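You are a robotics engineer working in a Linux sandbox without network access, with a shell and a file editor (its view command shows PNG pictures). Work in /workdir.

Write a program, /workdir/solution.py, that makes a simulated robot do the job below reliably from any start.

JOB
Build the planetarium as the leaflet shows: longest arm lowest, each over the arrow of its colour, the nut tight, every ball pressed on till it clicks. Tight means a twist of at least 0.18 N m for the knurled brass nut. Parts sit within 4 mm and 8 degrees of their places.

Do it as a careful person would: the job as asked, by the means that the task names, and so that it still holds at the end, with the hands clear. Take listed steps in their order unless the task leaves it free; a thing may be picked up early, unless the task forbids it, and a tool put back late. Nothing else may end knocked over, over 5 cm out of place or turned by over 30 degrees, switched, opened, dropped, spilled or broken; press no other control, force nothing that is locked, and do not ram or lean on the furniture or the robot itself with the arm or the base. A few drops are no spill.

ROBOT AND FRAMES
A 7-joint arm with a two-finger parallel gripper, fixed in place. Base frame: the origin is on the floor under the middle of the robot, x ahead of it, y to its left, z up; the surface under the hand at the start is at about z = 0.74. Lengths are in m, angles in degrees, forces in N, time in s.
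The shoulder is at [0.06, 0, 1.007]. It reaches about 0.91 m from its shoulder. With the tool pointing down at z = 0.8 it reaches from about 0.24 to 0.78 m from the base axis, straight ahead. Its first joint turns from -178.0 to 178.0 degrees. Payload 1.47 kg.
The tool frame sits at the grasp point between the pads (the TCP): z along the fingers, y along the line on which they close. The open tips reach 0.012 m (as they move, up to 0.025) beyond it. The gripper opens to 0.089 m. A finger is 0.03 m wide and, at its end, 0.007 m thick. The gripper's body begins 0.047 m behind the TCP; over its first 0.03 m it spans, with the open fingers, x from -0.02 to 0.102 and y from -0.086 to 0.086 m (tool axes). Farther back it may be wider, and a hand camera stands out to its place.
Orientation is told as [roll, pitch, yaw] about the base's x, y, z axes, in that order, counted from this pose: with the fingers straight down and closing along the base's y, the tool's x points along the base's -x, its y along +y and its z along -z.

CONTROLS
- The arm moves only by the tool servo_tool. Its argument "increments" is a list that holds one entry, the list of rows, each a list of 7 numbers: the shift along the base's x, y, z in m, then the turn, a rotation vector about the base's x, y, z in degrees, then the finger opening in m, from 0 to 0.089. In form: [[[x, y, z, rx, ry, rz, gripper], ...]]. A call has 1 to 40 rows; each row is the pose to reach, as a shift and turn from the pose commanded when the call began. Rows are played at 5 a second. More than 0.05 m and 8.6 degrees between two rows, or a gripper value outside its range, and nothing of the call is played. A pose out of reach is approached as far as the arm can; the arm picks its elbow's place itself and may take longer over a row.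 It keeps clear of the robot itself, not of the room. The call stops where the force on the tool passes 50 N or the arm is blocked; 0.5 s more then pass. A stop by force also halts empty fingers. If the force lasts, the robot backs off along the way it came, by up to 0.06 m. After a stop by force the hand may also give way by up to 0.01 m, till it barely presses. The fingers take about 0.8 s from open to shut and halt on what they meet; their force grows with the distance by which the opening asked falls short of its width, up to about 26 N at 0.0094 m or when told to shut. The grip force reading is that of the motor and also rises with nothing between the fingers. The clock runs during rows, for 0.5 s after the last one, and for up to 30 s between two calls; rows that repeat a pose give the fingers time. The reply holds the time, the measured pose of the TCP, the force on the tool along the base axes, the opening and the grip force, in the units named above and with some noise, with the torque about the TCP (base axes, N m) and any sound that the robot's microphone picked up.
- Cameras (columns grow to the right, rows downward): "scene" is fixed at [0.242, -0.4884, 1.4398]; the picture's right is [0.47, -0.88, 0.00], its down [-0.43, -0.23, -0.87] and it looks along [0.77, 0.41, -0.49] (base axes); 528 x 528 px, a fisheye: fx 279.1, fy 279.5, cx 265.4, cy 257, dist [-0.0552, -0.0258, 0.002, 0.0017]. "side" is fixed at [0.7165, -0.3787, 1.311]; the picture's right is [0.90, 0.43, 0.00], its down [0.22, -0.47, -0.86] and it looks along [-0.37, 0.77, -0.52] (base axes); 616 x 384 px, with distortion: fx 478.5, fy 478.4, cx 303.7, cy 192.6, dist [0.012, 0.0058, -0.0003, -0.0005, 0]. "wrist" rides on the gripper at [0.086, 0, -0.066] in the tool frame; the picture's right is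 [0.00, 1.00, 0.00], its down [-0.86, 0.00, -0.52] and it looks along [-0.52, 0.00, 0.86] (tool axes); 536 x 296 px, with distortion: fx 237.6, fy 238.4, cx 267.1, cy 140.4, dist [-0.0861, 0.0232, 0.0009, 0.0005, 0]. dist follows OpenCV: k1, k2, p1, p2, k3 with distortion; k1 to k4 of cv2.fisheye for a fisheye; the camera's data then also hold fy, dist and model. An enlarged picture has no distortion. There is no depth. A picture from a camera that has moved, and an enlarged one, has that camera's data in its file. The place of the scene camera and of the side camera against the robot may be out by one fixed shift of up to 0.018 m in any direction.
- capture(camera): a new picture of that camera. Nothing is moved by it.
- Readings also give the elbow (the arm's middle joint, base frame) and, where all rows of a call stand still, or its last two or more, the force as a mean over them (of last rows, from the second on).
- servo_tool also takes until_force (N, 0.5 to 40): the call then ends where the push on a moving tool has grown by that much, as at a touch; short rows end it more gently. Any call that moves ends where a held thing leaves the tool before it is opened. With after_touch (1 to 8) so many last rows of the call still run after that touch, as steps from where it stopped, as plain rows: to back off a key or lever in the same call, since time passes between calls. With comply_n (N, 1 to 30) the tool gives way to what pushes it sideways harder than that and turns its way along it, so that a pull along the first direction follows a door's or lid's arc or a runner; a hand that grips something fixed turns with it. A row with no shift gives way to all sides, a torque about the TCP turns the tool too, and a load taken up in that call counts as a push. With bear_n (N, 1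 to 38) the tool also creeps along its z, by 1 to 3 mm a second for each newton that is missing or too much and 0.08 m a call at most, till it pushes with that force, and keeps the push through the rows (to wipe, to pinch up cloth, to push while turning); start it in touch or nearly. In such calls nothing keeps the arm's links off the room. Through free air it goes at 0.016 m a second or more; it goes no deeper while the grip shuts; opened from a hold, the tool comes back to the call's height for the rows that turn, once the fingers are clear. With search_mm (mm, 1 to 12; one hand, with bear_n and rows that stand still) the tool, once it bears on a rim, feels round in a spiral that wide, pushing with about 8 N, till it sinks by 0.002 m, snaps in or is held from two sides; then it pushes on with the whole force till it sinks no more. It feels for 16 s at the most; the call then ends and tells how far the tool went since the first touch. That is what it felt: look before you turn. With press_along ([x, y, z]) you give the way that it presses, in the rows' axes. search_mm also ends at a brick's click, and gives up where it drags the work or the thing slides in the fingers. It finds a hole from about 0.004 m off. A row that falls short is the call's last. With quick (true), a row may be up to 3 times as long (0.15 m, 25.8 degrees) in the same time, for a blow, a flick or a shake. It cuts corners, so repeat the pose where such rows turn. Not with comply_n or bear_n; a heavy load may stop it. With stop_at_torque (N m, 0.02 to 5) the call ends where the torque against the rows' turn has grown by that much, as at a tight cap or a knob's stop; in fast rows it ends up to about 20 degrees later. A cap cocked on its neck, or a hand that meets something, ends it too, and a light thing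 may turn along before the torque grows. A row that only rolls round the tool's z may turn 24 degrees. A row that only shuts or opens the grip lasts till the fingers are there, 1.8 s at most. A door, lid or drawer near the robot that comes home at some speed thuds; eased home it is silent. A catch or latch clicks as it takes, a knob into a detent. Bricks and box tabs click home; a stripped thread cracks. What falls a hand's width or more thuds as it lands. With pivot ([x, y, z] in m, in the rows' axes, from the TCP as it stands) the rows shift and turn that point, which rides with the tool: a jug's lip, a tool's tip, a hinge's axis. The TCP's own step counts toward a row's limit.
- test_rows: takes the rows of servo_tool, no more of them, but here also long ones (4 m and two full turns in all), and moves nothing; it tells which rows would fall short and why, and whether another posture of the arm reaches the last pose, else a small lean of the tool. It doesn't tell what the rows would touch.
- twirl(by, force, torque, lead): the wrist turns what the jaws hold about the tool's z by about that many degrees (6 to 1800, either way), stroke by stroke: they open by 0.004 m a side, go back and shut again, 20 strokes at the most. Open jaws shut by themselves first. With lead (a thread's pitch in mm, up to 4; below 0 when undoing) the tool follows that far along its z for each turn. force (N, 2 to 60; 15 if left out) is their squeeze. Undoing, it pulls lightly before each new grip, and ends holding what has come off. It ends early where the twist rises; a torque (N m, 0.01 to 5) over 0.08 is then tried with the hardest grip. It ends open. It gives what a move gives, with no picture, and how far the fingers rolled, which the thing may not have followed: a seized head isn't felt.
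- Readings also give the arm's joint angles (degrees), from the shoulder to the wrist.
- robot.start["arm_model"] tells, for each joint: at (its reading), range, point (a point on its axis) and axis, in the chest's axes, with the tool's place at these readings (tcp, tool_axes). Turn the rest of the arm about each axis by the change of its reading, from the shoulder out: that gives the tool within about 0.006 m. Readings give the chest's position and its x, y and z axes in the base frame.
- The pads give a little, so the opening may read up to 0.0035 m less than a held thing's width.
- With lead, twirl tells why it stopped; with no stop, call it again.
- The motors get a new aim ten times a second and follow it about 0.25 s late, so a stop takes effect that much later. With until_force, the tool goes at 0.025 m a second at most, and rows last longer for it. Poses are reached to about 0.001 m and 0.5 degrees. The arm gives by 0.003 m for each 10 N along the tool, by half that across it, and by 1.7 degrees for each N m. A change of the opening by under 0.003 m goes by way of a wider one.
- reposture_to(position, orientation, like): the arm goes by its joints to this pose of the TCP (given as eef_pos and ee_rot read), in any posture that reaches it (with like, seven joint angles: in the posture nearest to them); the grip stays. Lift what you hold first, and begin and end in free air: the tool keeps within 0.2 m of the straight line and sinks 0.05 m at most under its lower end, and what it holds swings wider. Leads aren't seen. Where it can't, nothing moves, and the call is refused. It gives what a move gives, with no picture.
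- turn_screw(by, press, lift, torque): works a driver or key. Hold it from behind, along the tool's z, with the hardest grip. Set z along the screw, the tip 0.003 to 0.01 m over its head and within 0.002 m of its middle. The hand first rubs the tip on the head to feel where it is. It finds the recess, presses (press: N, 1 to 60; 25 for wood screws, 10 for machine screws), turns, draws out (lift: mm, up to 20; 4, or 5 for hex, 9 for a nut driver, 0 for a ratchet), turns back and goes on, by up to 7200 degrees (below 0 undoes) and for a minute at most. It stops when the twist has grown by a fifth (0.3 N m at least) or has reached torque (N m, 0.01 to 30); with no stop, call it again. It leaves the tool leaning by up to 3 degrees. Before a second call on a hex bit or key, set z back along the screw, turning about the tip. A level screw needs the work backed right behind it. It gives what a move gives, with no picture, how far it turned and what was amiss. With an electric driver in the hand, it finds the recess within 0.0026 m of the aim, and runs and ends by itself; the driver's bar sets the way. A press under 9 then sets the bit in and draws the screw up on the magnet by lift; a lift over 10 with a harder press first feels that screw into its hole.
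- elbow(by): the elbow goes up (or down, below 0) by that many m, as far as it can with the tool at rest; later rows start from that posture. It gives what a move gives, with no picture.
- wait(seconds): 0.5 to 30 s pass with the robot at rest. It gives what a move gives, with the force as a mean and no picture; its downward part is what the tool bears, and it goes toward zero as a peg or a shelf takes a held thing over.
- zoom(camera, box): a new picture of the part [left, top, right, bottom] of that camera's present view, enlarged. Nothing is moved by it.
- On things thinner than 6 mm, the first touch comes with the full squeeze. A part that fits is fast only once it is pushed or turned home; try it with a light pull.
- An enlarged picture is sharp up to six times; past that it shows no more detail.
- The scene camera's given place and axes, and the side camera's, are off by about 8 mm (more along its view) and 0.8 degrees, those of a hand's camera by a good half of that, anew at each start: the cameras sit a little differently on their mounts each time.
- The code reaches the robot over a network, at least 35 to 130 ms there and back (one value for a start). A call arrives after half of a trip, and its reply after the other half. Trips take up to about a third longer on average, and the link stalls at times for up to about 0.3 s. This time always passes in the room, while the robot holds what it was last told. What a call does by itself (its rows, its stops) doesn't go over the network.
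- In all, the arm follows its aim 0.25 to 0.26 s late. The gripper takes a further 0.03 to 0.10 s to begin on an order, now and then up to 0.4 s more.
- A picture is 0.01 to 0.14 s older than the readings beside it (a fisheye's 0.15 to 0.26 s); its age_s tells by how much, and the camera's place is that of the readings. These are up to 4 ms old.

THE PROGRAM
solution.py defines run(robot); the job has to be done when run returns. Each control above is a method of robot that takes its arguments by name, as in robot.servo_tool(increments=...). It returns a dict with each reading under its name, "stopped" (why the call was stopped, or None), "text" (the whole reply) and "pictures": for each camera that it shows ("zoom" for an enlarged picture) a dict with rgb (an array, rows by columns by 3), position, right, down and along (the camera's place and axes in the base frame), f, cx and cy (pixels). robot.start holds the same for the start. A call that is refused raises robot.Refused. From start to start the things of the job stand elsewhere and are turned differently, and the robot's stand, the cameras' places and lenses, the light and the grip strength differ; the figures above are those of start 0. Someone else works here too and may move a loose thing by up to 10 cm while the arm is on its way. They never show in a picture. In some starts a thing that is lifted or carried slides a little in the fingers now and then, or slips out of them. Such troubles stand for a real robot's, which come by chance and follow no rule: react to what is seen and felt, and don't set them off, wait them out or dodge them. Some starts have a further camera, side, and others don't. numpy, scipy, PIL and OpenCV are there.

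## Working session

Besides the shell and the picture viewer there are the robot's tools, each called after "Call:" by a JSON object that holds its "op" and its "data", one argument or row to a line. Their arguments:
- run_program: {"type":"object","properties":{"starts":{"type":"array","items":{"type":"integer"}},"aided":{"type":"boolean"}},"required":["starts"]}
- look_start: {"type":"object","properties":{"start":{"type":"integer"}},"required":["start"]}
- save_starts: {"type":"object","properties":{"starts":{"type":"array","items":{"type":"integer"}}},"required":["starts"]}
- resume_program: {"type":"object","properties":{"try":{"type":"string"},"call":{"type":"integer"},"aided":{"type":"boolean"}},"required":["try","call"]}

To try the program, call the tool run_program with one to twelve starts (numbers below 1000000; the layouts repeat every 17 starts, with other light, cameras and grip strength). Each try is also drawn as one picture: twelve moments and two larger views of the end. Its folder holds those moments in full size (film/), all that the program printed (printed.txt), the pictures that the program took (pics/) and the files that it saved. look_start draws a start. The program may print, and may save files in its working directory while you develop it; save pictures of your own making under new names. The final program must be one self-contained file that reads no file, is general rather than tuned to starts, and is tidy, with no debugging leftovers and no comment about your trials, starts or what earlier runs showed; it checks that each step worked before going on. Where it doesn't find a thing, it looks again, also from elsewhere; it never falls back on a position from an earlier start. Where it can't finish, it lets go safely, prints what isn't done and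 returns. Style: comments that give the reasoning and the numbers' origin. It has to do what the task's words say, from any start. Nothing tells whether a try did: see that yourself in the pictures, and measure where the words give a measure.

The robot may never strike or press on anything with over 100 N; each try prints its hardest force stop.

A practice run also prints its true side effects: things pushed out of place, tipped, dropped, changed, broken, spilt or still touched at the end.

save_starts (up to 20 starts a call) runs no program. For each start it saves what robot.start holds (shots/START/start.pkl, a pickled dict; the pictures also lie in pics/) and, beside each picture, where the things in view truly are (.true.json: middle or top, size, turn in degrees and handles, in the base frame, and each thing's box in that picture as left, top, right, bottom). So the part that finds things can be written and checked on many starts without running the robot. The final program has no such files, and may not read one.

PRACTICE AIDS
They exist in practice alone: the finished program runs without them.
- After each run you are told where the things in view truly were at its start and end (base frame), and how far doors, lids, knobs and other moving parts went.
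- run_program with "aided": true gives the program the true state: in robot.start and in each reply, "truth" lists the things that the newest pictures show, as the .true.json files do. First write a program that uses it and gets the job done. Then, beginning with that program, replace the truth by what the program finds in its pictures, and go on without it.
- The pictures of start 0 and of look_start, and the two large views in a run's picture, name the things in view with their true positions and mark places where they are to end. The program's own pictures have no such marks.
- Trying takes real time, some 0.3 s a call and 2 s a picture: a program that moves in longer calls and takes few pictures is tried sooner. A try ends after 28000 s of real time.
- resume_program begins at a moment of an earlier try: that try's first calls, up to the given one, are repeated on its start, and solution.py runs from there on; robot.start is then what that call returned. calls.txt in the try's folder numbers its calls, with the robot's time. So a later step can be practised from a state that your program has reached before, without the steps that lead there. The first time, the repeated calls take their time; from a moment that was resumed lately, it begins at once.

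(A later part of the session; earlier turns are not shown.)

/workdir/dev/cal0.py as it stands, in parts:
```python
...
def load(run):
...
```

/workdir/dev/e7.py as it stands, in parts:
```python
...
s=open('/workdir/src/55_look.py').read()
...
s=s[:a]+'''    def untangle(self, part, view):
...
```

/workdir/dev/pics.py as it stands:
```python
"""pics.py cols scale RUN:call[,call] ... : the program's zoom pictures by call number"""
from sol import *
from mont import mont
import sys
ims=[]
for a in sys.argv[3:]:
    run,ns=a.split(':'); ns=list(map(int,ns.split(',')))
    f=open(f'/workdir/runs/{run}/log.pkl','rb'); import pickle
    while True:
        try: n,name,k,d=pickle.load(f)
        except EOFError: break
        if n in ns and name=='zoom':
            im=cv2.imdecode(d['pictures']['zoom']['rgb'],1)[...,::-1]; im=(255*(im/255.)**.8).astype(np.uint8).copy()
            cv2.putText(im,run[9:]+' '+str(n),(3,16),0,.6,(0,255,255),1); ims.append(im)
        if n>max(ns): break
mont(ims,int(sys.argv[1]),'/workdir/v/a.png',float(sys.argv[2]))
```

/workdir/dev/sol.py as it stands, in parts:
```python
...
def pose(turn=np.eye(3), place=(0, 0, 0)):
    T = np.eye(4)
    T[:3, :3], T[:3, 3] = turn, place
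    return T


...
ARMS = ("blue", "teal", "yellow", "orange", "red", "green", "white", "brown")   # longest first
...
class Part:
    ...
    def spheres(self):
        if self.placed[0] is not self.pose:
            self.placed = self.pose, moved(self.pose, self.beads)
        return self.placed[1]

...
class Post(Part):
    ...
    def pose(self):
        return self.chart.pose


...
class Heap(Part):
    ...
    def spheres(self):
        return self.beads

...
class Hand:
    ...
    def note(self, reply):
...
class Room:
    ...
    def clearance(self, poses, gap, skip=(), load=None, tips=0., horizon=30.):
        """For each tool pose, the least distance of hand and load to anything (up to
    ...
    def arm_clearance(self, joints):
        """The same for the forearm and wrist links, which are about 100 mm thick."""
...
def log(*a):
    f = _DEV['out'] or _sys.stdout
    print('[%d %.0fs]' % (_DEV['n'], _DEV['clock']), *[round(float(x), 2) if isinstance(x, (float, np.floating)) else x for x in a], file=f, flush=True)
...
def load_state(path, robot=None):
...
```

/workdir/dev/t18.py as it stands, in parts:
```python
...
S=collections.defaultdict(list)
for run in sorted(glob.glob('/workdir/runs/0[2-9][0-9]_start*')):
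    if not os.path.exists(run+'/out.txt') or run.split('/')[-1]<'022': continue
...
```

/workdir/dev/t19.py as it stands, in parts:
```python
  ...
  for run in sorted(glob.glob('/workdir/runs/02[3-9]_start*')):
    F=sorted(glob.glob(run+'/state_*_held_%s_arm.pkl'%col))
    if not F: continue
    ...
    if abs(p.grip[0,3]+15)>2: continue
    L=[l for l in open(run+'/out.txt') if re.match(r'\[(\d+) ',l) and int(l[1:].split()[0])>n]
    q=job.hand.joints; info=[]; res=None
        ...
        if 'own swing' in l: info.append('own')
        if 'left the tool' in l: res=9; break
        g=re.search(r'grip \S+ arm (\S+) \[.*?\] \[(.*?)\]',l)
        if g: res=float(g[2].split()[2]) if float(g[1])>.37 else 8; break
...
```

View /workdir/v/a.png

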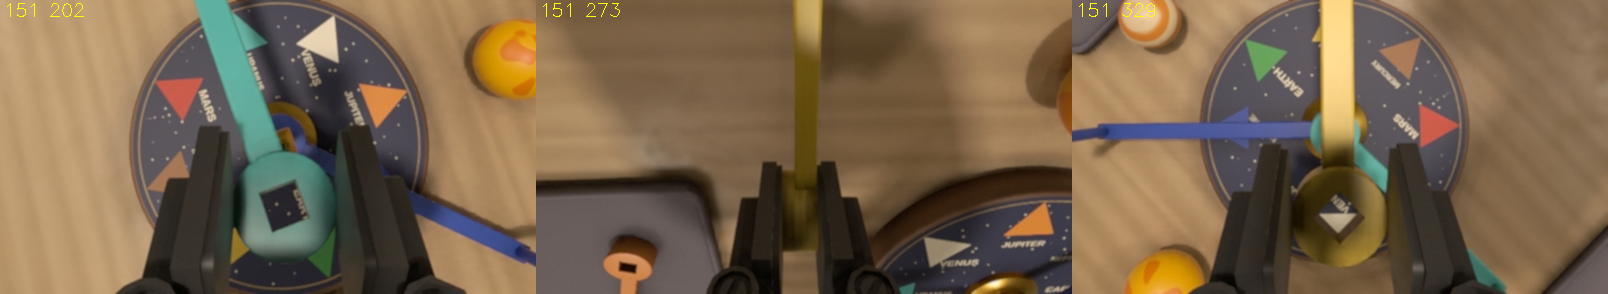

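```bash
cd /workdir/dev; cat > t20.py <<'E'
from sol import *
import glob,re,os,sys,collections
S=collections.defaultdict(list)
for col in ARMS[:5]:
  for run in sorted(glob.glob('/workdir/runs/0[2-9][0-9]_start*')):
   if run.split('/')[-1]<'022': continue
   for f in sorted(glob.glob(run+'/state_*_held_%s_arm.pkl'%col)):
    try: job=load_state(f)
    except Exception as e: continue
    n=int(os.path.basename(f).split('_')[1]); p=job.arms[col]; G=p.grip
    if job.width!=28: continue
    lean=round(np.degrees(np.arctan2(G[0,2],-G[2,2]))/4)*4; turn=round(np.degrees(np.arctan2(abs(G[1,0]),G[0,0]/np.cos(np.radians(lean))))/10)*10
    L=[l for l in open(run+'/out.txt') if re.match(r'\[(\d+) ',l) and int(l[1:].split()[0])>n]
    res=None
    for l in L:
        if 'left the tool' in l: res='LEFT'; break
        g=re.search(r'grip \S+ arm (\S+) \[.*?\] \[(.*?)\]',l)
        if g: res='%.1f'%float(g[2].split()[2]) if float(g[1])>.37 else 'UNSEEN'; break
    p.pose=job.hand.pose@G; 
    S[(ARMS.index(col),col,lean,turn)].append('%s/L%d'%(res,int(run.split('start')[1])%17))
for k in sorted(S):
    if k[2]: print(k[1:],' '.join(S[k]))
    else: print(k[1:],len(S[k]),[s for s in S[k] if s[0] in 'LU'], np.mean([float(s.split('/')[0]) for s in S[k] if s[0] not in 'LU']).round(2))
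E
python3 t20.py | cut -c1-420
```

```text
('blue', -32, 0) UNSEEN/L13
('blue', -32, 180) -0.9/L11
('blue', 40, 0) 0.1/L9
('blue', 40, 140) 0.5/L9
('blue', 40, 180) -0.3/L15 0.7/L13 0.1/L13
('blue', 48, 140) 1.7/L11
('teal', 32, 140) -2.6/L12
('teal', 40, 0) 1.2/L10 0.5/L13 0.4/L13 -0.0/L13 0.9/L16 1.7/L0 0.7/L1 1.3/L1 1.1/L13 1.5/L16 0.7/L1 0.6/L13 0.5/L4 1.8/L13 2.4/L15 1.3/L16 0.4/L1 0.6/L4 0.4/L1 0.6/L13 0.6/L16
('teal', 40, 20) 2.1/L15 0.4/L3 1.4/L5 1.1/L7 0.5/L3 1.0/L7 0.8/L5 0.8/L7 3.0/L15
('teal', 40, 140) 0.4/L2 0.3/L2 0.7/L2 1.1/L2 0.1/L3
('teal', 40, 160) 0.4/L9 1.3/L6 -2.4/L9 0.1/L6 0.2/L6 0.2/L9 0.8/L12 1.5/L6 0.9/L9 1.0/L12
('teal', 40, 180) -0.7/L11 0.8/L15 1.0/L8 -0.2/L10 1.0/L11 0.9/L14 LEFT/L15 1.0/L0 1.1/L11 1.7/L8 0.6/L10 0.9/L11 1.4/L14 0.7/L0 1.0/L8 0.1/L10 1.8/L11 0.1/L14
('teal', 48, 0) 1.1/L4
('yellow', 32, 0) 0.3/L16 0.2/L15 -0.6/L16 -0.1/L15 -0.2/L16
('yellow', 32, 20) 0.3/L9 0.4/L15 -0.3/L16 0.4/L4 -0.1/L9 0.2/L14 0.8/L14 -0.1/L14
('yellow', 32, 140) -0.3/L2 0.8/L3 -0.3/L11 0.3/L11
('yellow', 32, 160) 0.5/L2 0.6/L0 0.0/L2 0.4/L3 0.4/L4 0.1/L5 0.5/L2 0.5/L4 -0.7/L5
('yellow', 32, 180) -1.0/L10 0.8/L15 UNSEEN/L15 1.6/L1 0.6/L5 -0.4/L6 1.2/L8 0.1/L1 0.8/L6 0.5/L10 0.1/L15 1.2/L0 0.0/L1 0.9/L6 -0.3/L7 1.3/L8 1.4/L10 UNSEEN/L15 0.1/L0 0.1/L1 0.9/L1 0.0/L6 0.8/L7 0.4/L8 1.5/L10 UNSEEN/L15
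('yellow', 48, 140) -0.6/L12 0.2/L12 -0.0/L12
('orange', -32, 40) -0.1/L9 -0.0/L9
('orange', 0, 0) 20 [] 0.14
('orange', 0, 20) 5 ['LEFT/L2'] -0.22
('orange', 0, 180) 9 [] 0.07
('orange', 16, 0) 0.7/L11 -0.7/L16 0.7/L6 0.1/L7 0.6/L11 -0.4/L16 -0.2/L11 0.7/L11 0.5/L16 0.0/L11 -0.0/L16
('orange', 16, 140) -0.1/L5
('orange', 16, 160) 0.8/L3 -0.1/L3 0.7/L3
('orange', 16, 180) -0.3/L13 -0.0/L13 1.4/L13 1.1/L13
('orange', 32, 180) 0.3/L4 0.2/L4 0.6/L4
('red', 0, 0) 16 [] 0.34
('red', 0, 180) 9 [] 0.11
('red', 16, 0) 0.1/L2 0.1/L0 0.3/L2 -0.2/L7 0.6/L0 0.2/L2 0.7/L0 0.5/L2
('red', 16, 40) 1.3/L4 1.2/L4 1.3/L4
('red', 16, 180) 0.8/L10 -0.2/L8 -1.0/L1 -0.4/L10 -1.8/L13 -0.5/L1 -1.9/L13 -0.1/L10 0.2/L13 0.1/L1 0.3/L1 0.3/L10 0.1/L13
('red', 32, 20) -0.0/L15 0.3/L15 -0.2/L15 0.1/L15 LEFT/L15
('red', 32, 140) -0.4/L6 -0.1/L8 0.2/L8
('red', 32, 160) 0.4/L6 0.1/L6 0.8/L6
```

```bash
cd /workdir; for r in 142 145 146 148 152; do echo == $r; grep -B7 -A3 TROUBLE runs/028_start$r/out.txt | grep -v "guess\|cand\|parking\|reposture" | sed 's/; the commanded.*//' | cut -c1-170; done
```

```text
== 142
[273 358s] confirm nut 0.98 [516.67 213.88 740.02] [ 0.18 -0.18  0.17] [-0.01 -0.   -0.  ]
[273 358s] plan nut True 2.7 0.0 30 44.0 42 [ 0.   -0.   25.87] lean 0.0
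[276 362s] confirm nut 0.0 [516.66 213.88 740.02] [-0. -0.  0.] [ 0. -0.  0.]
[276 362s] TROUBLE nut it is no longer there
[280 367s] chart 1.0 [420.86 301.93 739.88] [-0.12 -0.    0.  ] [ 0.    0.   -0.01]
[280 367s] review ['nut', 'orange planet']
--
[605 992s] confirm orange planet 0.88 [811.15 250.98 761.38] [ 0.4   0.85 -0.48] [-0.01  0.01  0.  ]
[605 992s] confirm orange planet 0.87 [810.73 250.15 761.86] [-0.42 -0.83  0.48] [ 0.01 -0.01 -0.  ]
[607 996s]   lower [ 0.25 -0.27  0.24] [ 0.11 -0.18  0.15]
[607 996s]   at grasp [ 0.25 -0.27  0.24] [ 0.11 -0.18  0.15]
[608 998s]   shut 35.4 [0.06 0.25 0.11]
[609 1001s]   <servo_tool> stopped in row 12: the held thing left the tool
[609 1001s] TROUBLE orange planet it did not come up
[614 1008s] review ['orange planet']
== 145
[460 780s]   <servo_tool> out of reach, approached as far as the arm can: row 4 (row 4: the arm is stretched; short by 0.013 m and 0.0 degrees)
[460 780s] TROUBLE white planet the hand did not get there
[462 782s] stub in hand 0.75 2.46
[462 782s] grip white planet 0.72 [11.58 -0.23 21.18] [-0.01  0.01 -0.02] [-0.05 -0.04  0.03] 20.3
--
[466 800s]   <servo_tool> stopped in row 9: the force on the tool changed by as much as was asked
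[466 800s]   lower [0.57 0.5  2.3 ] [-0.3  0.1  0.7]
[468 803s] TROUBLE white planet it can't be seated in this grip
[472 808s] review []
[473 808s] confirm white planet 0.88 [500.62 251.06 754.92] [-1.84 -1.99 -1.01] [-0. -0. -0.]
[476 811s] orient white planet 0.81 spare -3.39 tilt 90.07 -16.83 evidence 12.67
== 146
[119 144s] confirm blue arm 0.97 [-20.25 532.69 740.13] [ 0.22  0.31 -0.46] [ 0.01 -0.   -0.18]
[119 144s] confirm blue arm 0.97 [-20.36 532.6  739.79] [-0.11 -0.09 -0.33] [ 0.03 -0.    0.11]
[122 148s]   lower [-0.38 -0.91 -0.41] [-0.2   0.03  0.02]
[124 150s]   at grasp [ 0.12 -0.41 -0.41] [0.5 0.5 0.3]
[125 152s]   shut 10.1 [0.18 0.27 0.08]
[128 158s] TROUBLE blue arm the hand did not get there
[132 163s] review ['blue arm', 'brown arm', 'white planet']
--
[141 182s] confirm blue arm 0.92 [ 21.1  549.2  745.92] [-0.12 -0.05 -0.1 ] [ 0.03 -0.01 -0.03]
[146 188s]   <servo_tool> stopped in row 7: the force on the tool changed by as much as was asked
[146 188s]   lower [0.05 1.17 1.81] [ 1.34 -0.07  1.91]
[149 191s]   at grasp [-0.55  0.27  1.51] [-0.5  0.6  6.3]
[150 193s]   shut 10.0 [-1.46 -0.29  6.9 ]
[153 199s] TROUBLE blue arm the hand did not get there
[157 204s] review ['blue arm', 'white planet']
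== 148
[343 608s] confirm sun 0.99 [673.31 -81.68 767.44] [0.1  0.42 2.06] [ 0.  0. -0.]
[346 610s] orient sun 0.96 spare -0.44 tilt 66.64 83.43 evidence 1.58
[346 610s] plan sun True 0.33 0.33 48 62.0 42 [ 0.    0.   12.92] lean -20.0
[349 616s] confirm sun 1.0 [673.13 -81.92 767.7 ] [-0.17 -0.21  0.19] [-0.  0. -0.]
[349 616s] confirm sun 0.95 [673.26 -81.83 767.7 ] [0.13 0.08 0.  ] [-0.01 -0.   -0.  ]
[352 620s]   <servo_tool> stopped in row 4: the force on the tool changed by as much as was asked
[352 620s]   lower [ 0.51 -0.76 16.76] [-0.1 -0.6  0.7]
[353 621s] TROUBLE sun the fingers met something on the way down
[357 626s] review ['orange planet']
--
[660 1043s] orient orange planet 0.95 spare 0.14 tilt 0.61 -22.01 evidence 2.78
[660 1043s] plan orange planet True 0.33 0.33 38 52.0 42 [ 0.    0.   14.08] lean -20.0
[664 1051s] confirm orange planet 0.89 [ 686.93 -207.14  762.42] [-0.15  0.16 -0.52] [ 0.01 -0.01 -0.  ]
[664 1051s] confirm orange planet 0.89 [ 687.09 -207.14  762.68] [0.16 0.   0.26] [ 0.02 -0.01 -0.  ]
[666 1054s]   <servo_tool> stopped in row 6: the force on the tool changed by as much as was asked
[666 1054s]   lower [ 1.3  -0.37  5.49] [0.3 0.1 0.1]
[667 1056s] TROUBLE orange planet the fingers met something on the way down
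[671 1060s] review []
[672 1060s] confirm orange planet 1.0 [ 686.92 -207.2   762.99] [-0.18 -0.07  0.31] [-0. -0. -0.]
[675 1064s] orient orange planet 0.94 spare -0.1 tilt 1.37 62.97 evidence 3.12
== 152
[233 301s] confirm green arm 0.97 [564.78 416.96 746.22] [-0.55  0.13 -0.43] [-0.    0.02 -0.  ]
[233 301s] plan green arm True 3.09 1.18 28 42.0 42 [ 0.   -0.   28.65] lean 0.0
[236 306s] confirm green arm 0.06 [563.95 418.64 746.14] [-0.83  1.68 -0.08] [ 0.   -0.02 -1.26]
[236 306s] TROUBLE green arm it is no longer there
[240 311s] review ['green arm', 'moon']
--
[570 912s] untangle moon 3 0.56
[570 912s] confirm moon 0.59 [ 29.54 332.7  776.1 ] [2.82 2.02 0.93] [-0. -0. -0.]
[573 915s] orient moon 0.37 spare 25.17 tilt 96.06 104.55 evidence -3.55
[573 915s] plan moon True 4.79 0.67 13.0 27.0 42 [-0.    0.   18.69] lean -40.0
[576 923s] confirm moon 0.0 [ 27.92 330.82 773.71] [0. 0. 0.] [0. 0. 0.]
[576 923s] TROUBLE moon it is no longer there
[580 929s] review ['moon']
```

```bash
cd /workdir/dev; cat > t21.py <<'E'
from sol import *
import pickle,glob
for st,call in (('nut',352),('yellow_planet',666)):
    job=load_state([f for f in glob.glob('/workdir/runs/028_start148/state_*_%s.pkl'%st) if 'held' not in f][0])
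    f=open('/workdir/runs/028_start148/log.pkl','rb')
    while True:
        n,name,k,d=pickle.load(f)
        if n in(call-1,call) and 'eef_pos' in d: print(d['text'].replace('\n',' | ')[:600])
        if n==call: break
    job.hand.note(d); T=job.hand.pose
    for n,t in job.room.things.items():
        if t.pose is None or not len(t.spheres()): continue
        c=job.room.clearance(T,job.hand.gap,[m for m in job.room.things if m!=n],tips=50,horizon=60)[0]
        if c<45: print(n,c)
    print('arm',job.room.arm_clearance(job.hand.joints), job.room.things['leaflet'].pose[:3,3])
E
python3 t21.py; python3 pics.py 3 1 028_start148:342,346,349,357,656,664
```

```text
clock: 618.4 | eef_pos: [0.6775, -0.0844, 0.8016] | ee_rot: [0.2, -20.0, 150.0] | force: [0.2, 0.1, 0.7] | ft_torque: [-0.04, -0.08, -0.05] | finger_gap: 0.0618 | grip_force: 0.1 | joint angles: [-11.5, 61.3, 2.6, 48.7, 4.3, 89.0, 19.3] | elbow: [0.3379, -0.0553, 1.1006] | joints allow a turn about the tool's z of: [170.0, -210.0] | chest position: [-0.0, -0.0001, 1.0069] | chest axes: [[1.0, 0.0, 0.0], [0.0, 1.0, 0.0], [0.0, 0.0, 1.0]]
clock: 619.7 | eef_pos: [0.6776, -0.0848, 0.7966] | ee_rot: [-0.3, -19.6, 150.1] | force: [-0.1, -0.6, 0.7] | ft_torque: [-0.03, 0.02, -0.01] | finger_gap: 0.0618 | grip_force: 0.1 | joint angles: [-11.7, 60.6, 2.6, 50.7, 4.5, 87.1, 19.0] | elbow: [0.336, -0.0559, 1.1063] | joints allow a turn about the tool's z of: [170.0, -210.0] | chest position: [-0.0, -0.0001, 1.0069] | chest axes: [[1.0, 0.0, 0.0], [0.0, 1.0, 0.0], [0.0, 0.0, 1.0]] | stopped in row 4: the force on the tool changed by as much as was asked; the commanded pose now lies on the row's line, as far along as the tool got
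star chart 43.644279038740024
post 43.644279038740024
blue arm 43.644279038740024
teal arm 43.644279038740024
yellow arm 25.565863495227948
orange arm 43.644279038740024
red arm 43.644279038740024
green arm 43.644279038740024
white arm 43.644279038740024
brown arm 43.644279038740024
nut 43.644279038740024
sun 8.69197186417751
red planet 43.644279038740024
green planet 43.644279038740024
white planet 43.644279038740024
brown planet 43.644279038740024
moon 43.644279038740024
blue planet 43.644279038740024
teal planet 43.644279038740024
yellow planet 43.644279038740024
ring 43.644279038740024
cloths 43.644279038740024
peg tray 43.644279038740024
leaflet 43.644279038740024
arm [125.88] [488.73 663.59 740.48]
clock: 1052.7 | eef_pos: [0.6903, -0.2038, 0.7981] | ee_rot: [0.0, -20.1, -135.1] | force: [0.0, 0.2, -0.8] | mean force: [0.14, 0.14, -0.15] | ft_torque: [-0.01, 0.02, 0.02] | finger_gap: 0.052 | grip_force: 0.1 | joint angles: [-12.2, 62.2, 0.4, 48.9, -17.3, 80.6, -52.3] | elbow: [0.3353, -0.0577, 1.0956] | joints allow a turn about the tool's z of: [240.0, -130.0] | chest position: [-0.0, -0.0001, 1.0069] | chest axes: [[1.0, 0.0, 0.0], [0.0, 1.0, 0.0], [0.0, 0.0, 1.0]]
clock: 1054.4 | eef_pos: [0.6918, -0.2041, 0.7814] | ee_rot: [0.2, -19.3, -134.9] | force: [0.3, 0.1, 0.1] | ft_torque: [-0.02, 0.02, -0.02] | finger_gap: 0.052 | grip_force: 0.1 | joint angles: [-12.6, 62.8, 0.6, 50.6, -17.2, 77.7, -52.1] | elbow: [0.3381, -0.0601, 1.0922] | joints allow a turn about the tool's z of: [240.0, -130.0] | chest position: [0.0001, -0.0001, 1.0069] | chest axes: [[1.0, 0.0, -0.0001], [0.0, 1.0, 0.0], [0.0001, 0.0, 1.0]] | stopped in row 6: the force on the tool changed by as much as was asked; the commanded pose now lies on the row's line, as far along as the tool 
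star chart 26.8161242115533
post 26.8161242115533
blue arm 26.8161242115533
teal arm 26.8161242115533
yellow arm 26.8161242115533
orange arm 26.8161242115533
red arm 26.8161242115533
green arm 26.8161242115533
white arm 26.8161242115533
brown arm 26.8161242115533
nut 26.8161242115533
sun 26.8161242115533
red planet 26.8161242115533
green planet 26.8161242115533
white planet 26.8161242115533
brown planet 26.8161242115533
moon 26.8161242115533
blue planet 26.8161242115533
teal planet 26.8161242115533
yellow planet 26.8161242115533
orange planet 6.21364737048831
ring 26.8161242115533
cloths 26.8161242115533
peg tray 26.8161242115533
leaflet 26.8161242115533
arm [91.64] [488.73 663.59 740.48]
```

View /workdir/runs/028_start148/film.png

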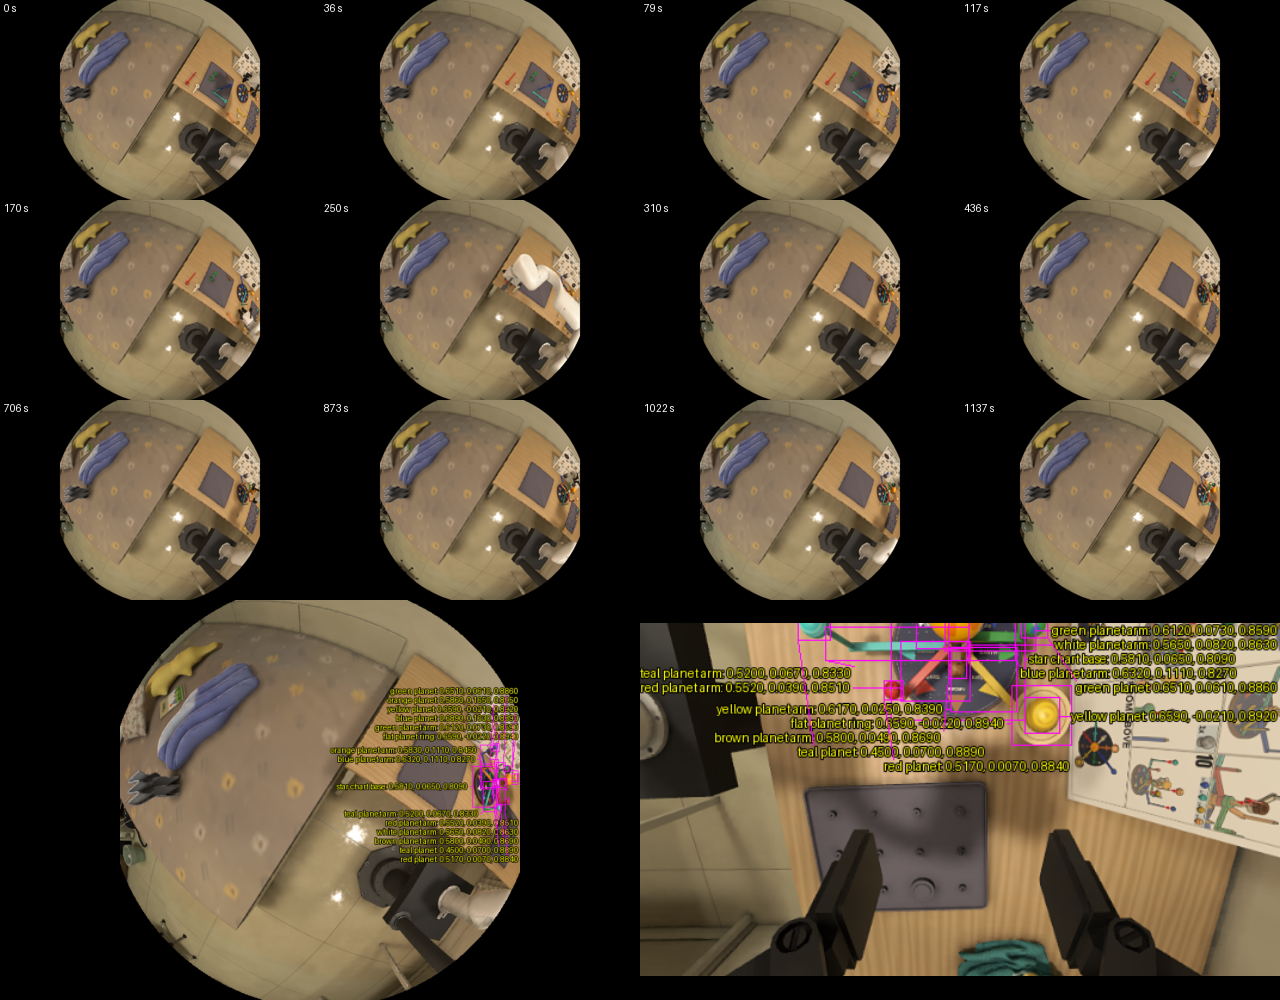

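```bash
cd /workdir; sed -n 1,210p src/50_survey.py; grep -h "leaflet" runs/02[3-8]_*/out.txt | head -3
```

```text
# ------------------------------------------------------------------ finding things

def spot_chart(view, table, hiding=()):
    """A rough pose of the chart in a view, or None: eight bright spots in a ring,
    whose colours come in the arrows' order."""
    scale, height = 3., table + CHART
    corner = view.on_plane(np.array([view.width / 2, view.height / 2]), height)[:2] - 600
    clear = view.depths(hiding) > 1e3
    rgb = view.plan(cv2.blur(view.rgb, (2, 2)), corner, (400, 400), scale, height)
    known = view.plan(clear.astype(np.float32), corner, (400, 400), scale, height)
    light = np.log(rgb.max(-1) + np.float32(10))
    offsets = grid(90, scale)
    ring = (np.abs(norm(offsets) - 66) < 7).astype(np.float32)
    ring /= ring.sum()
    wave = ring * np.exp(8j * np.radians(bearing(offsets)))
    wave -= ring * wave.sum()
    eightfold = cv2.filter2D(light, -1, wave.real) + 1j * cv2.filter2D(light, -1, wave.imag)
    score = (np.abs(eightfold) * (cv2.filter2D(known, -1, ring) > 0.7)).astype(np.float32)
    wanted = np.array([ARROW_HUE[colour] for colour in ARROWS])
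    for column, row in peaks(score, 15, 4):
        yaw = np.angle(eightfold[row, column], deg=True) / 8
        spots = (column, row) + 66 / scale * heading(yaw + 45 * np.arange(8))[:, :2]
        hues = tone(sample(rgb, spots))[:, :2]
        shown = np.nonzero(sample(known, spots) > 0.5)[0]
        if score[row, column] < 0.08 or len(shown) < 6:
            continue
        # Less their mean, the hues are free of the camera's colour cast. Six may agree by chance, so they must agree closely.
        seen, *listed = (h - h.mean(0) for h in [hues[shown]] + [wanted[shown - k] for k in range(8)])
        agreement = [np.corrcoef(seen.ravel(), h.ravel())[0, 1] for h in listed]
        k = np.argmax(agreement)
        if agreement[k] > (0.9 if len(shown) > 6 else 0.97) and norm(seen - listed[k]).mean() < 9:
            return pose(rot((yaw + 45 * k) * Z), (*(corner + scale * np.array([column, row])), table))
    return None


class Scene:
    """The robot and what it knows of the table."""

    def __init__(self, robot):
        self.hand = Hand(robot)
        self.camera = Camera(self.hand)
        self.chart = Chart()
        self.room = Room(self.hand, self.chart)
        self.post = Post(self.chart)
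        self.arms = {colour: Arm(colour) for colour in ARMS}
        self.balls = {colour: Ball(colour) for colour in RADIUS}
        self.nut, self.ring = Nut(), Ring()
        self.parts = [*self.arms.values(), self.nut, *self.balls.values(), self.ring]      # in the leaflet's order
        self.cloths, self.bumps = Heap(1), Heap(0)      # bumps are what the fingers have met unforeseen
        self.room.things = {thing.name: thing for thing in [self.chart, self.post] + self.parts}
        self.room.things.update(cloths=self.cloths, bumps=self.bumps)

    def azimuth(self, point):
        return bearing(point - self.hand.chain.shoulder)

    def overhead(self, azimuth, out=520, height=420):
        """A pose high over the table with the camera turned sideways, so that the picture's
        width spans the arm's reach and its upper half, clear of the fingers, looks straight down."""
        spot = self.hand.chain.shoulder * (1, 1, 0) + out * heading(azimuth) + self.room.table * Z
        side = 90 if self.hand.joints[6] > 0 else -90
        return self.camera.viewpoint(spot, height, azimuth + side, 16, up=15)

    def find_chart(self, skip=0):
        """Look for the base from where the hand is, then from high up, first where it was last seen.
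        So many of these looks are skipped."""
        first = self.azimuth((self.hand.pose if self.chart.pose is None else self.chart.pose)[:3, 3])
        held = [part for part in self.parts if part.grip is not None]
        for turn in (None, 0, 12, -12, 25, 50, 75, -25, -50, -75, 100, -100)[skip:]:
            if turn is None or self.room.travel(self.overhead(first + turn)):
                T = spot_chart(self.camera.take(), self.room.table, held)
                if T is not None:
                    return self.move_model(T)
        raise Trouble("the star chart was not found")

    def move_model(self, T):
        """The base is found at a new pose; what is built on it has gone along."""
        for part in self.parts:
            if part.seated:
                part.pose = T @ inverse(self.chart.pose) @ part.pose
        self.chart.pose = T

    def calibrate(self):
        """Measure how the camera really sits on the hand, along with the chart's pose.
        The views differ in side, slant, distance and the chart's place in the picture,
        so that no error of the one can pass for an error of the other."""
        chart, camera = self.chart, self.camera
        camera.mount = MOUNT
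        stations = [(25, -25, 300, 6, -10), (40, -8, 400, 15, 25), (60, -28, 380, 3, 22),
                    (80, 25, 300, 14, -24), (90, -20, 300, 6, -20), (100, 40, 380, 14, 25),
                    (120, 8, 270, 10, 15), (145, 25, 380, 15, -25), (165, 42, 330, 14, 15)]
        middle, side, views = apply(chart.pose, CHART * Z), np.sign(self.hand.joints[6] + 1e-3), []
        for turn, lean, distance, up, right in stations:
            yaw = self.azimuth(middle) + side * turn
            if any(self.room.travel(camera.viewpoint(middle, distance, yaw, k * lean, up, side * right), rest=3)
                   for k in (1, 0.6)):
                views.append(camera.frame(apply(chart.pose, circle(85, CHART)), 15))
        rough = [T for T in (spot_chart(view, self.room.table) for view in views) if T is not None]
        if len(views) < 5 or len(rough) < 3:
            return False
        chart.pose = pose(rough[-1][:3, :3], np.median([T[:3, 3] for T in rough], 0))
        for slack in (10, 3):
            T, mount = chart.pose, camera.mount
            x, share = match_edges(chart, views, lambda x, view: inverse(view.tool @ nudged(mount, x[6:])) @ nudged(T, x),
                                   (20, 20, 20, 0.01, 0.01, 5, 8, 8, 8, 2, 2, 2), slack, [self.post])
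            chart.pose, camera.mount = nudged(T, x), nudged(mount, x[6:])
        log("calibrated", share, chart.pose[:3, 3], bearing(chart.pose[:3, 0]), (camera.mount - MOUNT)[:3, 3])
        if share < 0.9:     # someone may have moved the base meanwhile
            return False
        self.room.table = chart.pose[2, 3]
        self.balance(views)
        return True

    def sweep(self, azimuths, **where):
        """Pictures of the table, two side by side from each station."""
        now = self.azimuth(self.hand.pose[:3, 3])
        views = []
        for azimuth in sorted(azimuths, reverse=bool(now > np.mean(azimuths))):
            if self.room.travel(self.overhead(azimuth, **where), OPEN):
                views += [self.camera.take(np.array(box) * np.tile(self.camera.size, 2))
                          for box in ((0, 0, 0.54, 0.54), (0.46, 0, 1, 0.54))]
        return views

    def balance(self, views):
        """Gains that bring the arrows to their listed hues."""
        spots = apply(self.chart.pose, [heading(45. * k) * 66 + circle(3, CHART, n=8) for k in range(8)])
        seen = np.array([np.median(sample(view.rgb, view.pixels(spots)), 1) for view in views]) + 4
        wanted = np.array([shares(ARROW_HUE[colour]) for colour in ARROWS])
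        ratios = np.log(wanted / seen).reshape(-1, 3)
        self.camera.balance = np.exp(np.median(ratios - ratios.mean(1, keepdims=True), 0))

    def rebalance(self, plan):
        """The light on the chart may differ a little from that on the table, so the trays have the last word."""
        for tray in self.room.trays:
            seen = np.median(plan.tones[plan.region(apply(tray.pose, 0.8 * tray.marks[0])) & plan.known], 0)
            log("slate", seen, "wood", plan.wood)
            self.camera.balance = self.camera.balance * (shares(SLATE) / shares(seen)) ** (1 / len(self.room.trays))

    def map_fixtures(self, plan):
        """Enter the trays with their pegs, the leaflet and the cloths."""
        room, tones, views = self.room, plan.tones, plan.views
        wood = likeness(tones, plan.wood, 1.2) > 0.4
        light = tones[..., 2] - np.median(tones[..., 2][wood & plan.known])
        slate = (likeness(tones, SLATE, 1.2) > 0.45) & (light > -10) & (light < 1) & (tones[..., 1] > 27.8)
        paper = (tones[..., 0] < 40.5) & (light > -1.5) & ~slate
        pegs = [(x, y) for x in (-102, -34, 34, 102) for y in (-70, 0, 70)]
        for tray in (Tray("peg tray", 230, pegs), Tray("plain tray", 270, [])):
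            T, agreement = plan.rectangle(slate, wood, tray.half)
            log(tray.name, agreement)
            if agreement > 0.55:
                tray.pose, share = fit(tray, shifted(T, room.table * Z), views, (8, 8, 0.01, 0.01, 0.01, 3), 8)
                log(tray.pose[:3, 3], bearing(tray.pose[:3, 0]), share)
                room.things[tray.name] = tray
                room.trays.append(tray)
                slate &= ~plan.region(apply(tray.pose, tray.marks[0]))
        leaflet = Leaflet()
        T, agreement = plan.rectangle(paper, wood & ~paper, np.array([212, 55]), open_side=True)
        log("leaflet", agreement)
        if agreement > 0.5:
            T = shifted(T, room.table * Z - 55 * T[:3, 1])
            leaflet.pose, share = fit(leaflet, T, views, (10, 10, 0.01, 0.01, 0.01, 3), 14, axes=T[:3, :3])
            log(leaflet.pose[:3, 3], bearing(leaflet.pose[:3, 0]), rotvec(T[:3, :3].T @ leaflet.pose[:3, :3]), share)
            room.things[leaflet.name] = leaflet
        # Any other large coloured patch is taken for a heap of cloth, up to 50 mm high.
        coloured = (norm(tones[..., :2] - plan.wood) > 9.5) & (norm(tones[..., :2] - SLATE) > 7)
        for outline in [apply(self.chart.pose, circle(105))] + [apply(tray.pose, tray.marks[0]) for tray in room.trays]:
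            coloured &= ~plan.region(outline)
        for outline in plan.patches(coloured, 14, 50, 8000):
            depth = cv2.distanceTransform(plan.region(outline).astype(np.uint8), cv2.DIST_L2, 3)[::10, ::10] * plan.scale
            rows, columns = np.nonzero(depth > 8)
            radii = np.minimum(depth[rows, columns], 25)
            middles = plan.places(10 * np.column_stack([columns, rows]), room.table) + radii[:, None] * Z
            self.cloths.enter(np.column_stack([middles, radii]))

    def merge(self, views):
        """A map of what the views show of the table, within the arm's reach."""
        shoulder = self.hand.chain.shoulder
        middles = [self.azimuth(view.eye[:3, 3]) for view in views]
        sector = np.vstack([shoulder + r * heading(np.linspace(min(middles) - 20, max(middles) + 20, 30))
                            for r in (150, 950)])
        tall = [thing for thing in self.room.things.values() if thing.seated or isinstance(thing, Leaflet)]
        return Map(views, self.room.table + 11, sector.min(0), sector.max(0), tall)

    def whole_table(self):
        """The parts lie within 65 degrees of the base, as seen from the shoulder."""
        return self.azimuth(self.chart.pose[:3, 3]) + np.arange(-70, 71, 14)

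    def map_table(self):
        views = self.sweep(self.whole_table())
        plan = self.merge(views)
        self.map_fixtures(plan)
        self.rebalance(plan)
        plan = self.merge(views)
        self.locate(self.parts, plan)
        # A part can be set down for a new grip on bare wood or well inside a tray. The floor
        # has the wood's hue too, so only what lies between things on the table counts.
        standing = [thing.spheres()[:, :2] for thing in self.room.things.values()
                    if thing.pose is not None and (thing not in self.parts or thing.merit > 0.5)]
        standing += [apply(tray.pose, tray.marks[0])[:, :2] for tray in self.room.trays]
        level = plan.region(cv2.convexHull(np.vstack(standing).astype(np.float32))[:, 0])
        level &= (likeness(plan.tones, plan.wood, 1.5) > 0.3) & plan.known
        level = cv2.blur(level.astype(np.float32), (50, 50)) > 0.8
        for tray in self.room.trays:
            level &= ~plan.region(apply(tray.pose, tray.marks[0] * (*(1 + 35 / tray.half), 1)))
            level |= plan.region(apply(tray.pose, tray.marks[0] * (*(1 - 40 / tray.half), 1)))
        self.spots = plan.places(14 * np.argwhere(level[::14, ::14])[:, ::-1])
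        self.spots[:, 2] = self.room.ground(self.spots)
        self.room.fog = 0
        keep(self, views)

[76 68s] leaflet 0.81
[76 65s] leaflet 0.77
[72 62s] leaflet 0.77
```

```bash
cd /workdir; for f in runs/02[3-8]_*/out.txt; do s=$(echo $f | sed 's/.*start//; s/\/.*//'); echo "L$((s%17)) $s $(grep 'leaflet' $f | cut -d']' -f2- | tr '\n' ' ' | tr -s ' ')"; done | sort -V | cut -c1-110
```

```text
L0 102  leaflet 0.77 
L0 119  leaflet 0.78 
L0 136  leaflet 0.78 
L1 103  leaflet 0.77 
L1 103  leaflet 0.77 
L1 120  leaflet 0.79 
L1 137  leaflet 0.78 
L1 137  leaflet 0.78 
L2 104  leaflet 0.79 
L2 121  leaflet 0.79 
L2 121  leaflet 0.79 
L2 138  leaflet 0.79 
L3 105  leaflet 0.85 
L3 122  leaflet 0.85 
L3 139  leaflet 0.83 
L4 106  leaflet 0.86 
L4 123  leaflet 0.84 
L4 140  leaflet 0.78 
L5 107  leaflet 0.8 
L5 124  leaflet 0.8 
L5 141  leaflet 0.79 
L6 108  leaflet 0.63 
L6 108  leaflet 0.76 
L6 125  leaflet 0.63 
L6 142  leaflet 0.65 
L7 109  leaflet 0.79 
L7 126  leaflet 0.79 
L7 143  leaflet 0.8 
L8 110  leaflet 0.82 
L8 127  leaflet 0.82 
L8 144  leaflet 0.81 
L9 111  leaflet 0.84 
L9 128  leaflet 0.86 
L9 145  leaflet 0.86 
L10 112  leaflet 0.78 
L10 129  leaflet 0.78 
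L10 146  leaflet 0.78 
L11 113  leaflet 0.75 
L11 113  leaflet 0.75 
L11 130 
L11 130 
L11 130  leaflet 0.77 
L11 147  leaflet 0.78 
L12 114  leaflet 0.78 
L12 131  leaflet 0.78 
L12 148  leaflet 0.78 
L13 115  leaflet 0.81 
L13 115  leaflet 0.81 
L13 132  leaflet 0.79 
L13 149  leaflet 0.8 
L14 116  leaflet 0.84 
L14 133  leaflet 0.83 
L14 150  leaflet 0.83 
L15 100  leaflet 0.81 
L15 117  leaflet 0.8 
L15 134  leaflet 0.79 
L15 151  leaflet 0.81 
L16 101  leaflet 0.77 
L16 118  leaflet 0.77 
L16 135  leaflet 0.77 
L16 152  leaflet 0.77 
```

```bash
cd /workdir; for f in runs/02[3-8]_*/out.txt; do s=$(echo $f | sed 's/.*start//; s/\/.*//'); echo "L$((s%17)) $s $(grep -A1 '\] leaflet' $f | tail -n1 | cut -d']' -f2- | sed 's/\[ *-\?0\. .*\]//' | tr -s ' ')"; done | sort -V | awk '{if($1!=p)printf "\n%s:",$1; p=$1; $1=""; printf " |%s",$0}' | sed -E 's/([0-9]{2,})\.[0-9]*/\1/g' | cut -c1-220; echo; grep -n "def rectangle" -A32 src/45_map.py
```

```text
L0: | 102 [549 569 740] -39 0.39 | 119 [548 569 740 ] -39 0.42 | 136 [549 568 740] -39 0.47
L1: | 103 [653 460 740] -48 0.49 | 103 [653 460 740] -48 0.49 | 120 [652 460 740] -48 0.47 | 137 [652 460 740] -48 0.48 | 137 [652 460 740] -48 0.46
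L2: | 104 [834 25 740] -85 0.47 | 121 [832 41 740] -85 0.81 | 121 [833 41 740] -85 0.79 | 138 [833 40 740] -85 0.84
L3: | 105 [674 44 740] -92 0.93 | 122 [673 34 740] -92 0.8 | 139 [673 34 740] -92 0.81
L4: | 106 [510 530 740] -40 0.77 | 123 [510 530 740] -40 0.78 | 140 [510 530 740] -40 0.84
L5: | 107 [636 413 740] -44 0.46 | 124 [636 413 740] -44 0.45 | 141 [637 412 740 ] -44 0.45
L6: | 108 [718 469 740 ] -39 0.51 | 108 [718 469 740] -39 0.51 | 125 [-31 695 740] 44 0.26 | 142 [718 469 739] -39 0.51
L7: | 109 [664 452 740] -45 0.48 | 126 [664 454 740] -45 0.48 | 143 [664 453 740] -45 0.45
L8: | 110 [553 575 740] -46 0.72 | 127 [553 575 740] -46 0.73 | 144 [553 575 740] -46 0.75
L9: | 111 [693 -4.92 740] -90 0.88 | 128 [693 -4.74 740] -90 0.76 | 145 [693 -4.87 740] -90 0.76
L10: | 112 [544 572 740] -46 0.81 | 129 [544 572 740] -46 0.84 | 146 [544 572 740] -46 0.84
L11: | 113 [ 678 -163 740] -90 0.45 | 113 [ 678 -163 740] -90 0.45 | 130 | 130 | 130 [ 678 -163 740] -90 0.45 | 147 [ 678 -163 740 ] -90 0.45
L12: | 114 [739 35 740] -89 0.39 | 131 [739 37 740] -89 0.42 | 148 [488 663 740] -0.07 0.35
L13: | 115 [777 228 740] -95 0.83 | 115 [777 229 740] -96 0.82 | 132 [777 229 740] -95 0.8 | 149 [777 230 740] -96 0.82
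L14: | 116 [562 484 740 ] -45 0.86 | 133 [562 484 740] -45 0.85 | 150 [562 484 740] -45 0.85
L15: | 100 [740 114 740] -92 0.79 | 117 [740 114 740] -92 0.82 | 134 [740 114 740] -92 0.78 | 151 [740 114 740] -92 0.82
L16: | 101 [715 -8.29 740 ] -86 0.45 | 118 [715 -10 740] -85 0.41 | 135 [714 -3.42 740] -85 0.42 | 152 [715 -8.06 740] -86 0.46

99:    def rectangle(self, inside, outside, half, open_side=False):
100-        """The pose of the rectangle that best has the one mask in it and the other round it
101-        (but for its +y side, if that is open), and the mean agreement, up to 1."""
102-        coarse = 6.
103-        inside, outside = (cv2.resize((mask & self.known).astype(np.float32), None, None, self.scale / coarse,
104-                                      self.scale / coarse, cv2.INTER_AREA) for mask in (inside, outside))
105-        offsets = grid(norm(half) + 30, coarse)
106-        best = (0, None)
107-        for yaw in range(0, 360 if open_side else 180, 3):
108-            local = offsets @ rot(yaw * Z)[:2, :2].astype(np.float32)
109-            depth = (half - np.abs(local)).min(-1)
110-            within = ((depth > 0) & (depth < 50)).astype(np.float32)
111-            band = ((depth <= 0) & (depth > -20) & ~(open_side & (local[..., 1] > half[1]))).astype(np.float32)
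112-            score = (cv2.filter2D(inside - outside / 2, -1, within / within.sum(), borderType=cv2.BORDER_CONSTANT)
113-                     + cv2.filter2D(outside - inside / 2, -1, band / band.sum(), borderType=cv2.BORDER_CONSTANT)) / 2
114-            _, value, _, spot = cv2.minMaxLoc(score)
115-            if value > best[0]:
116-                best = value, pose(rot(yaw * Z), self.places((np.add(spot, 0.5) * coarse / self.scale) - 0.5))
117-        return best[::-1]
118-
119-    def region(self, polygon):
120-        mask = np.zeros(self.known.shape, np.uint8)
121-        return cv2.fillPoly(mask, [self.pixels(polygon).round().astype(np.int32)], 1) > 0
122-
123-    def edges(self):
124-        """For six directions, how clearly the tone changes over 4 mm that way."""
125-        if self.contrasts is None:
126-            steps = 2.2 / self.scale * heading(np.arange(0, 180, 30))[:, :2]
127-            self.contrasts = [distinct(slid(self.tones, step), slid(self.tones, -step)) for step in steps]
128-        return self.contrasts
129-
130-    def footprint(self, spheres, margin):
131-        mask = np.zeros(self.known.shape, np.uint8)
```

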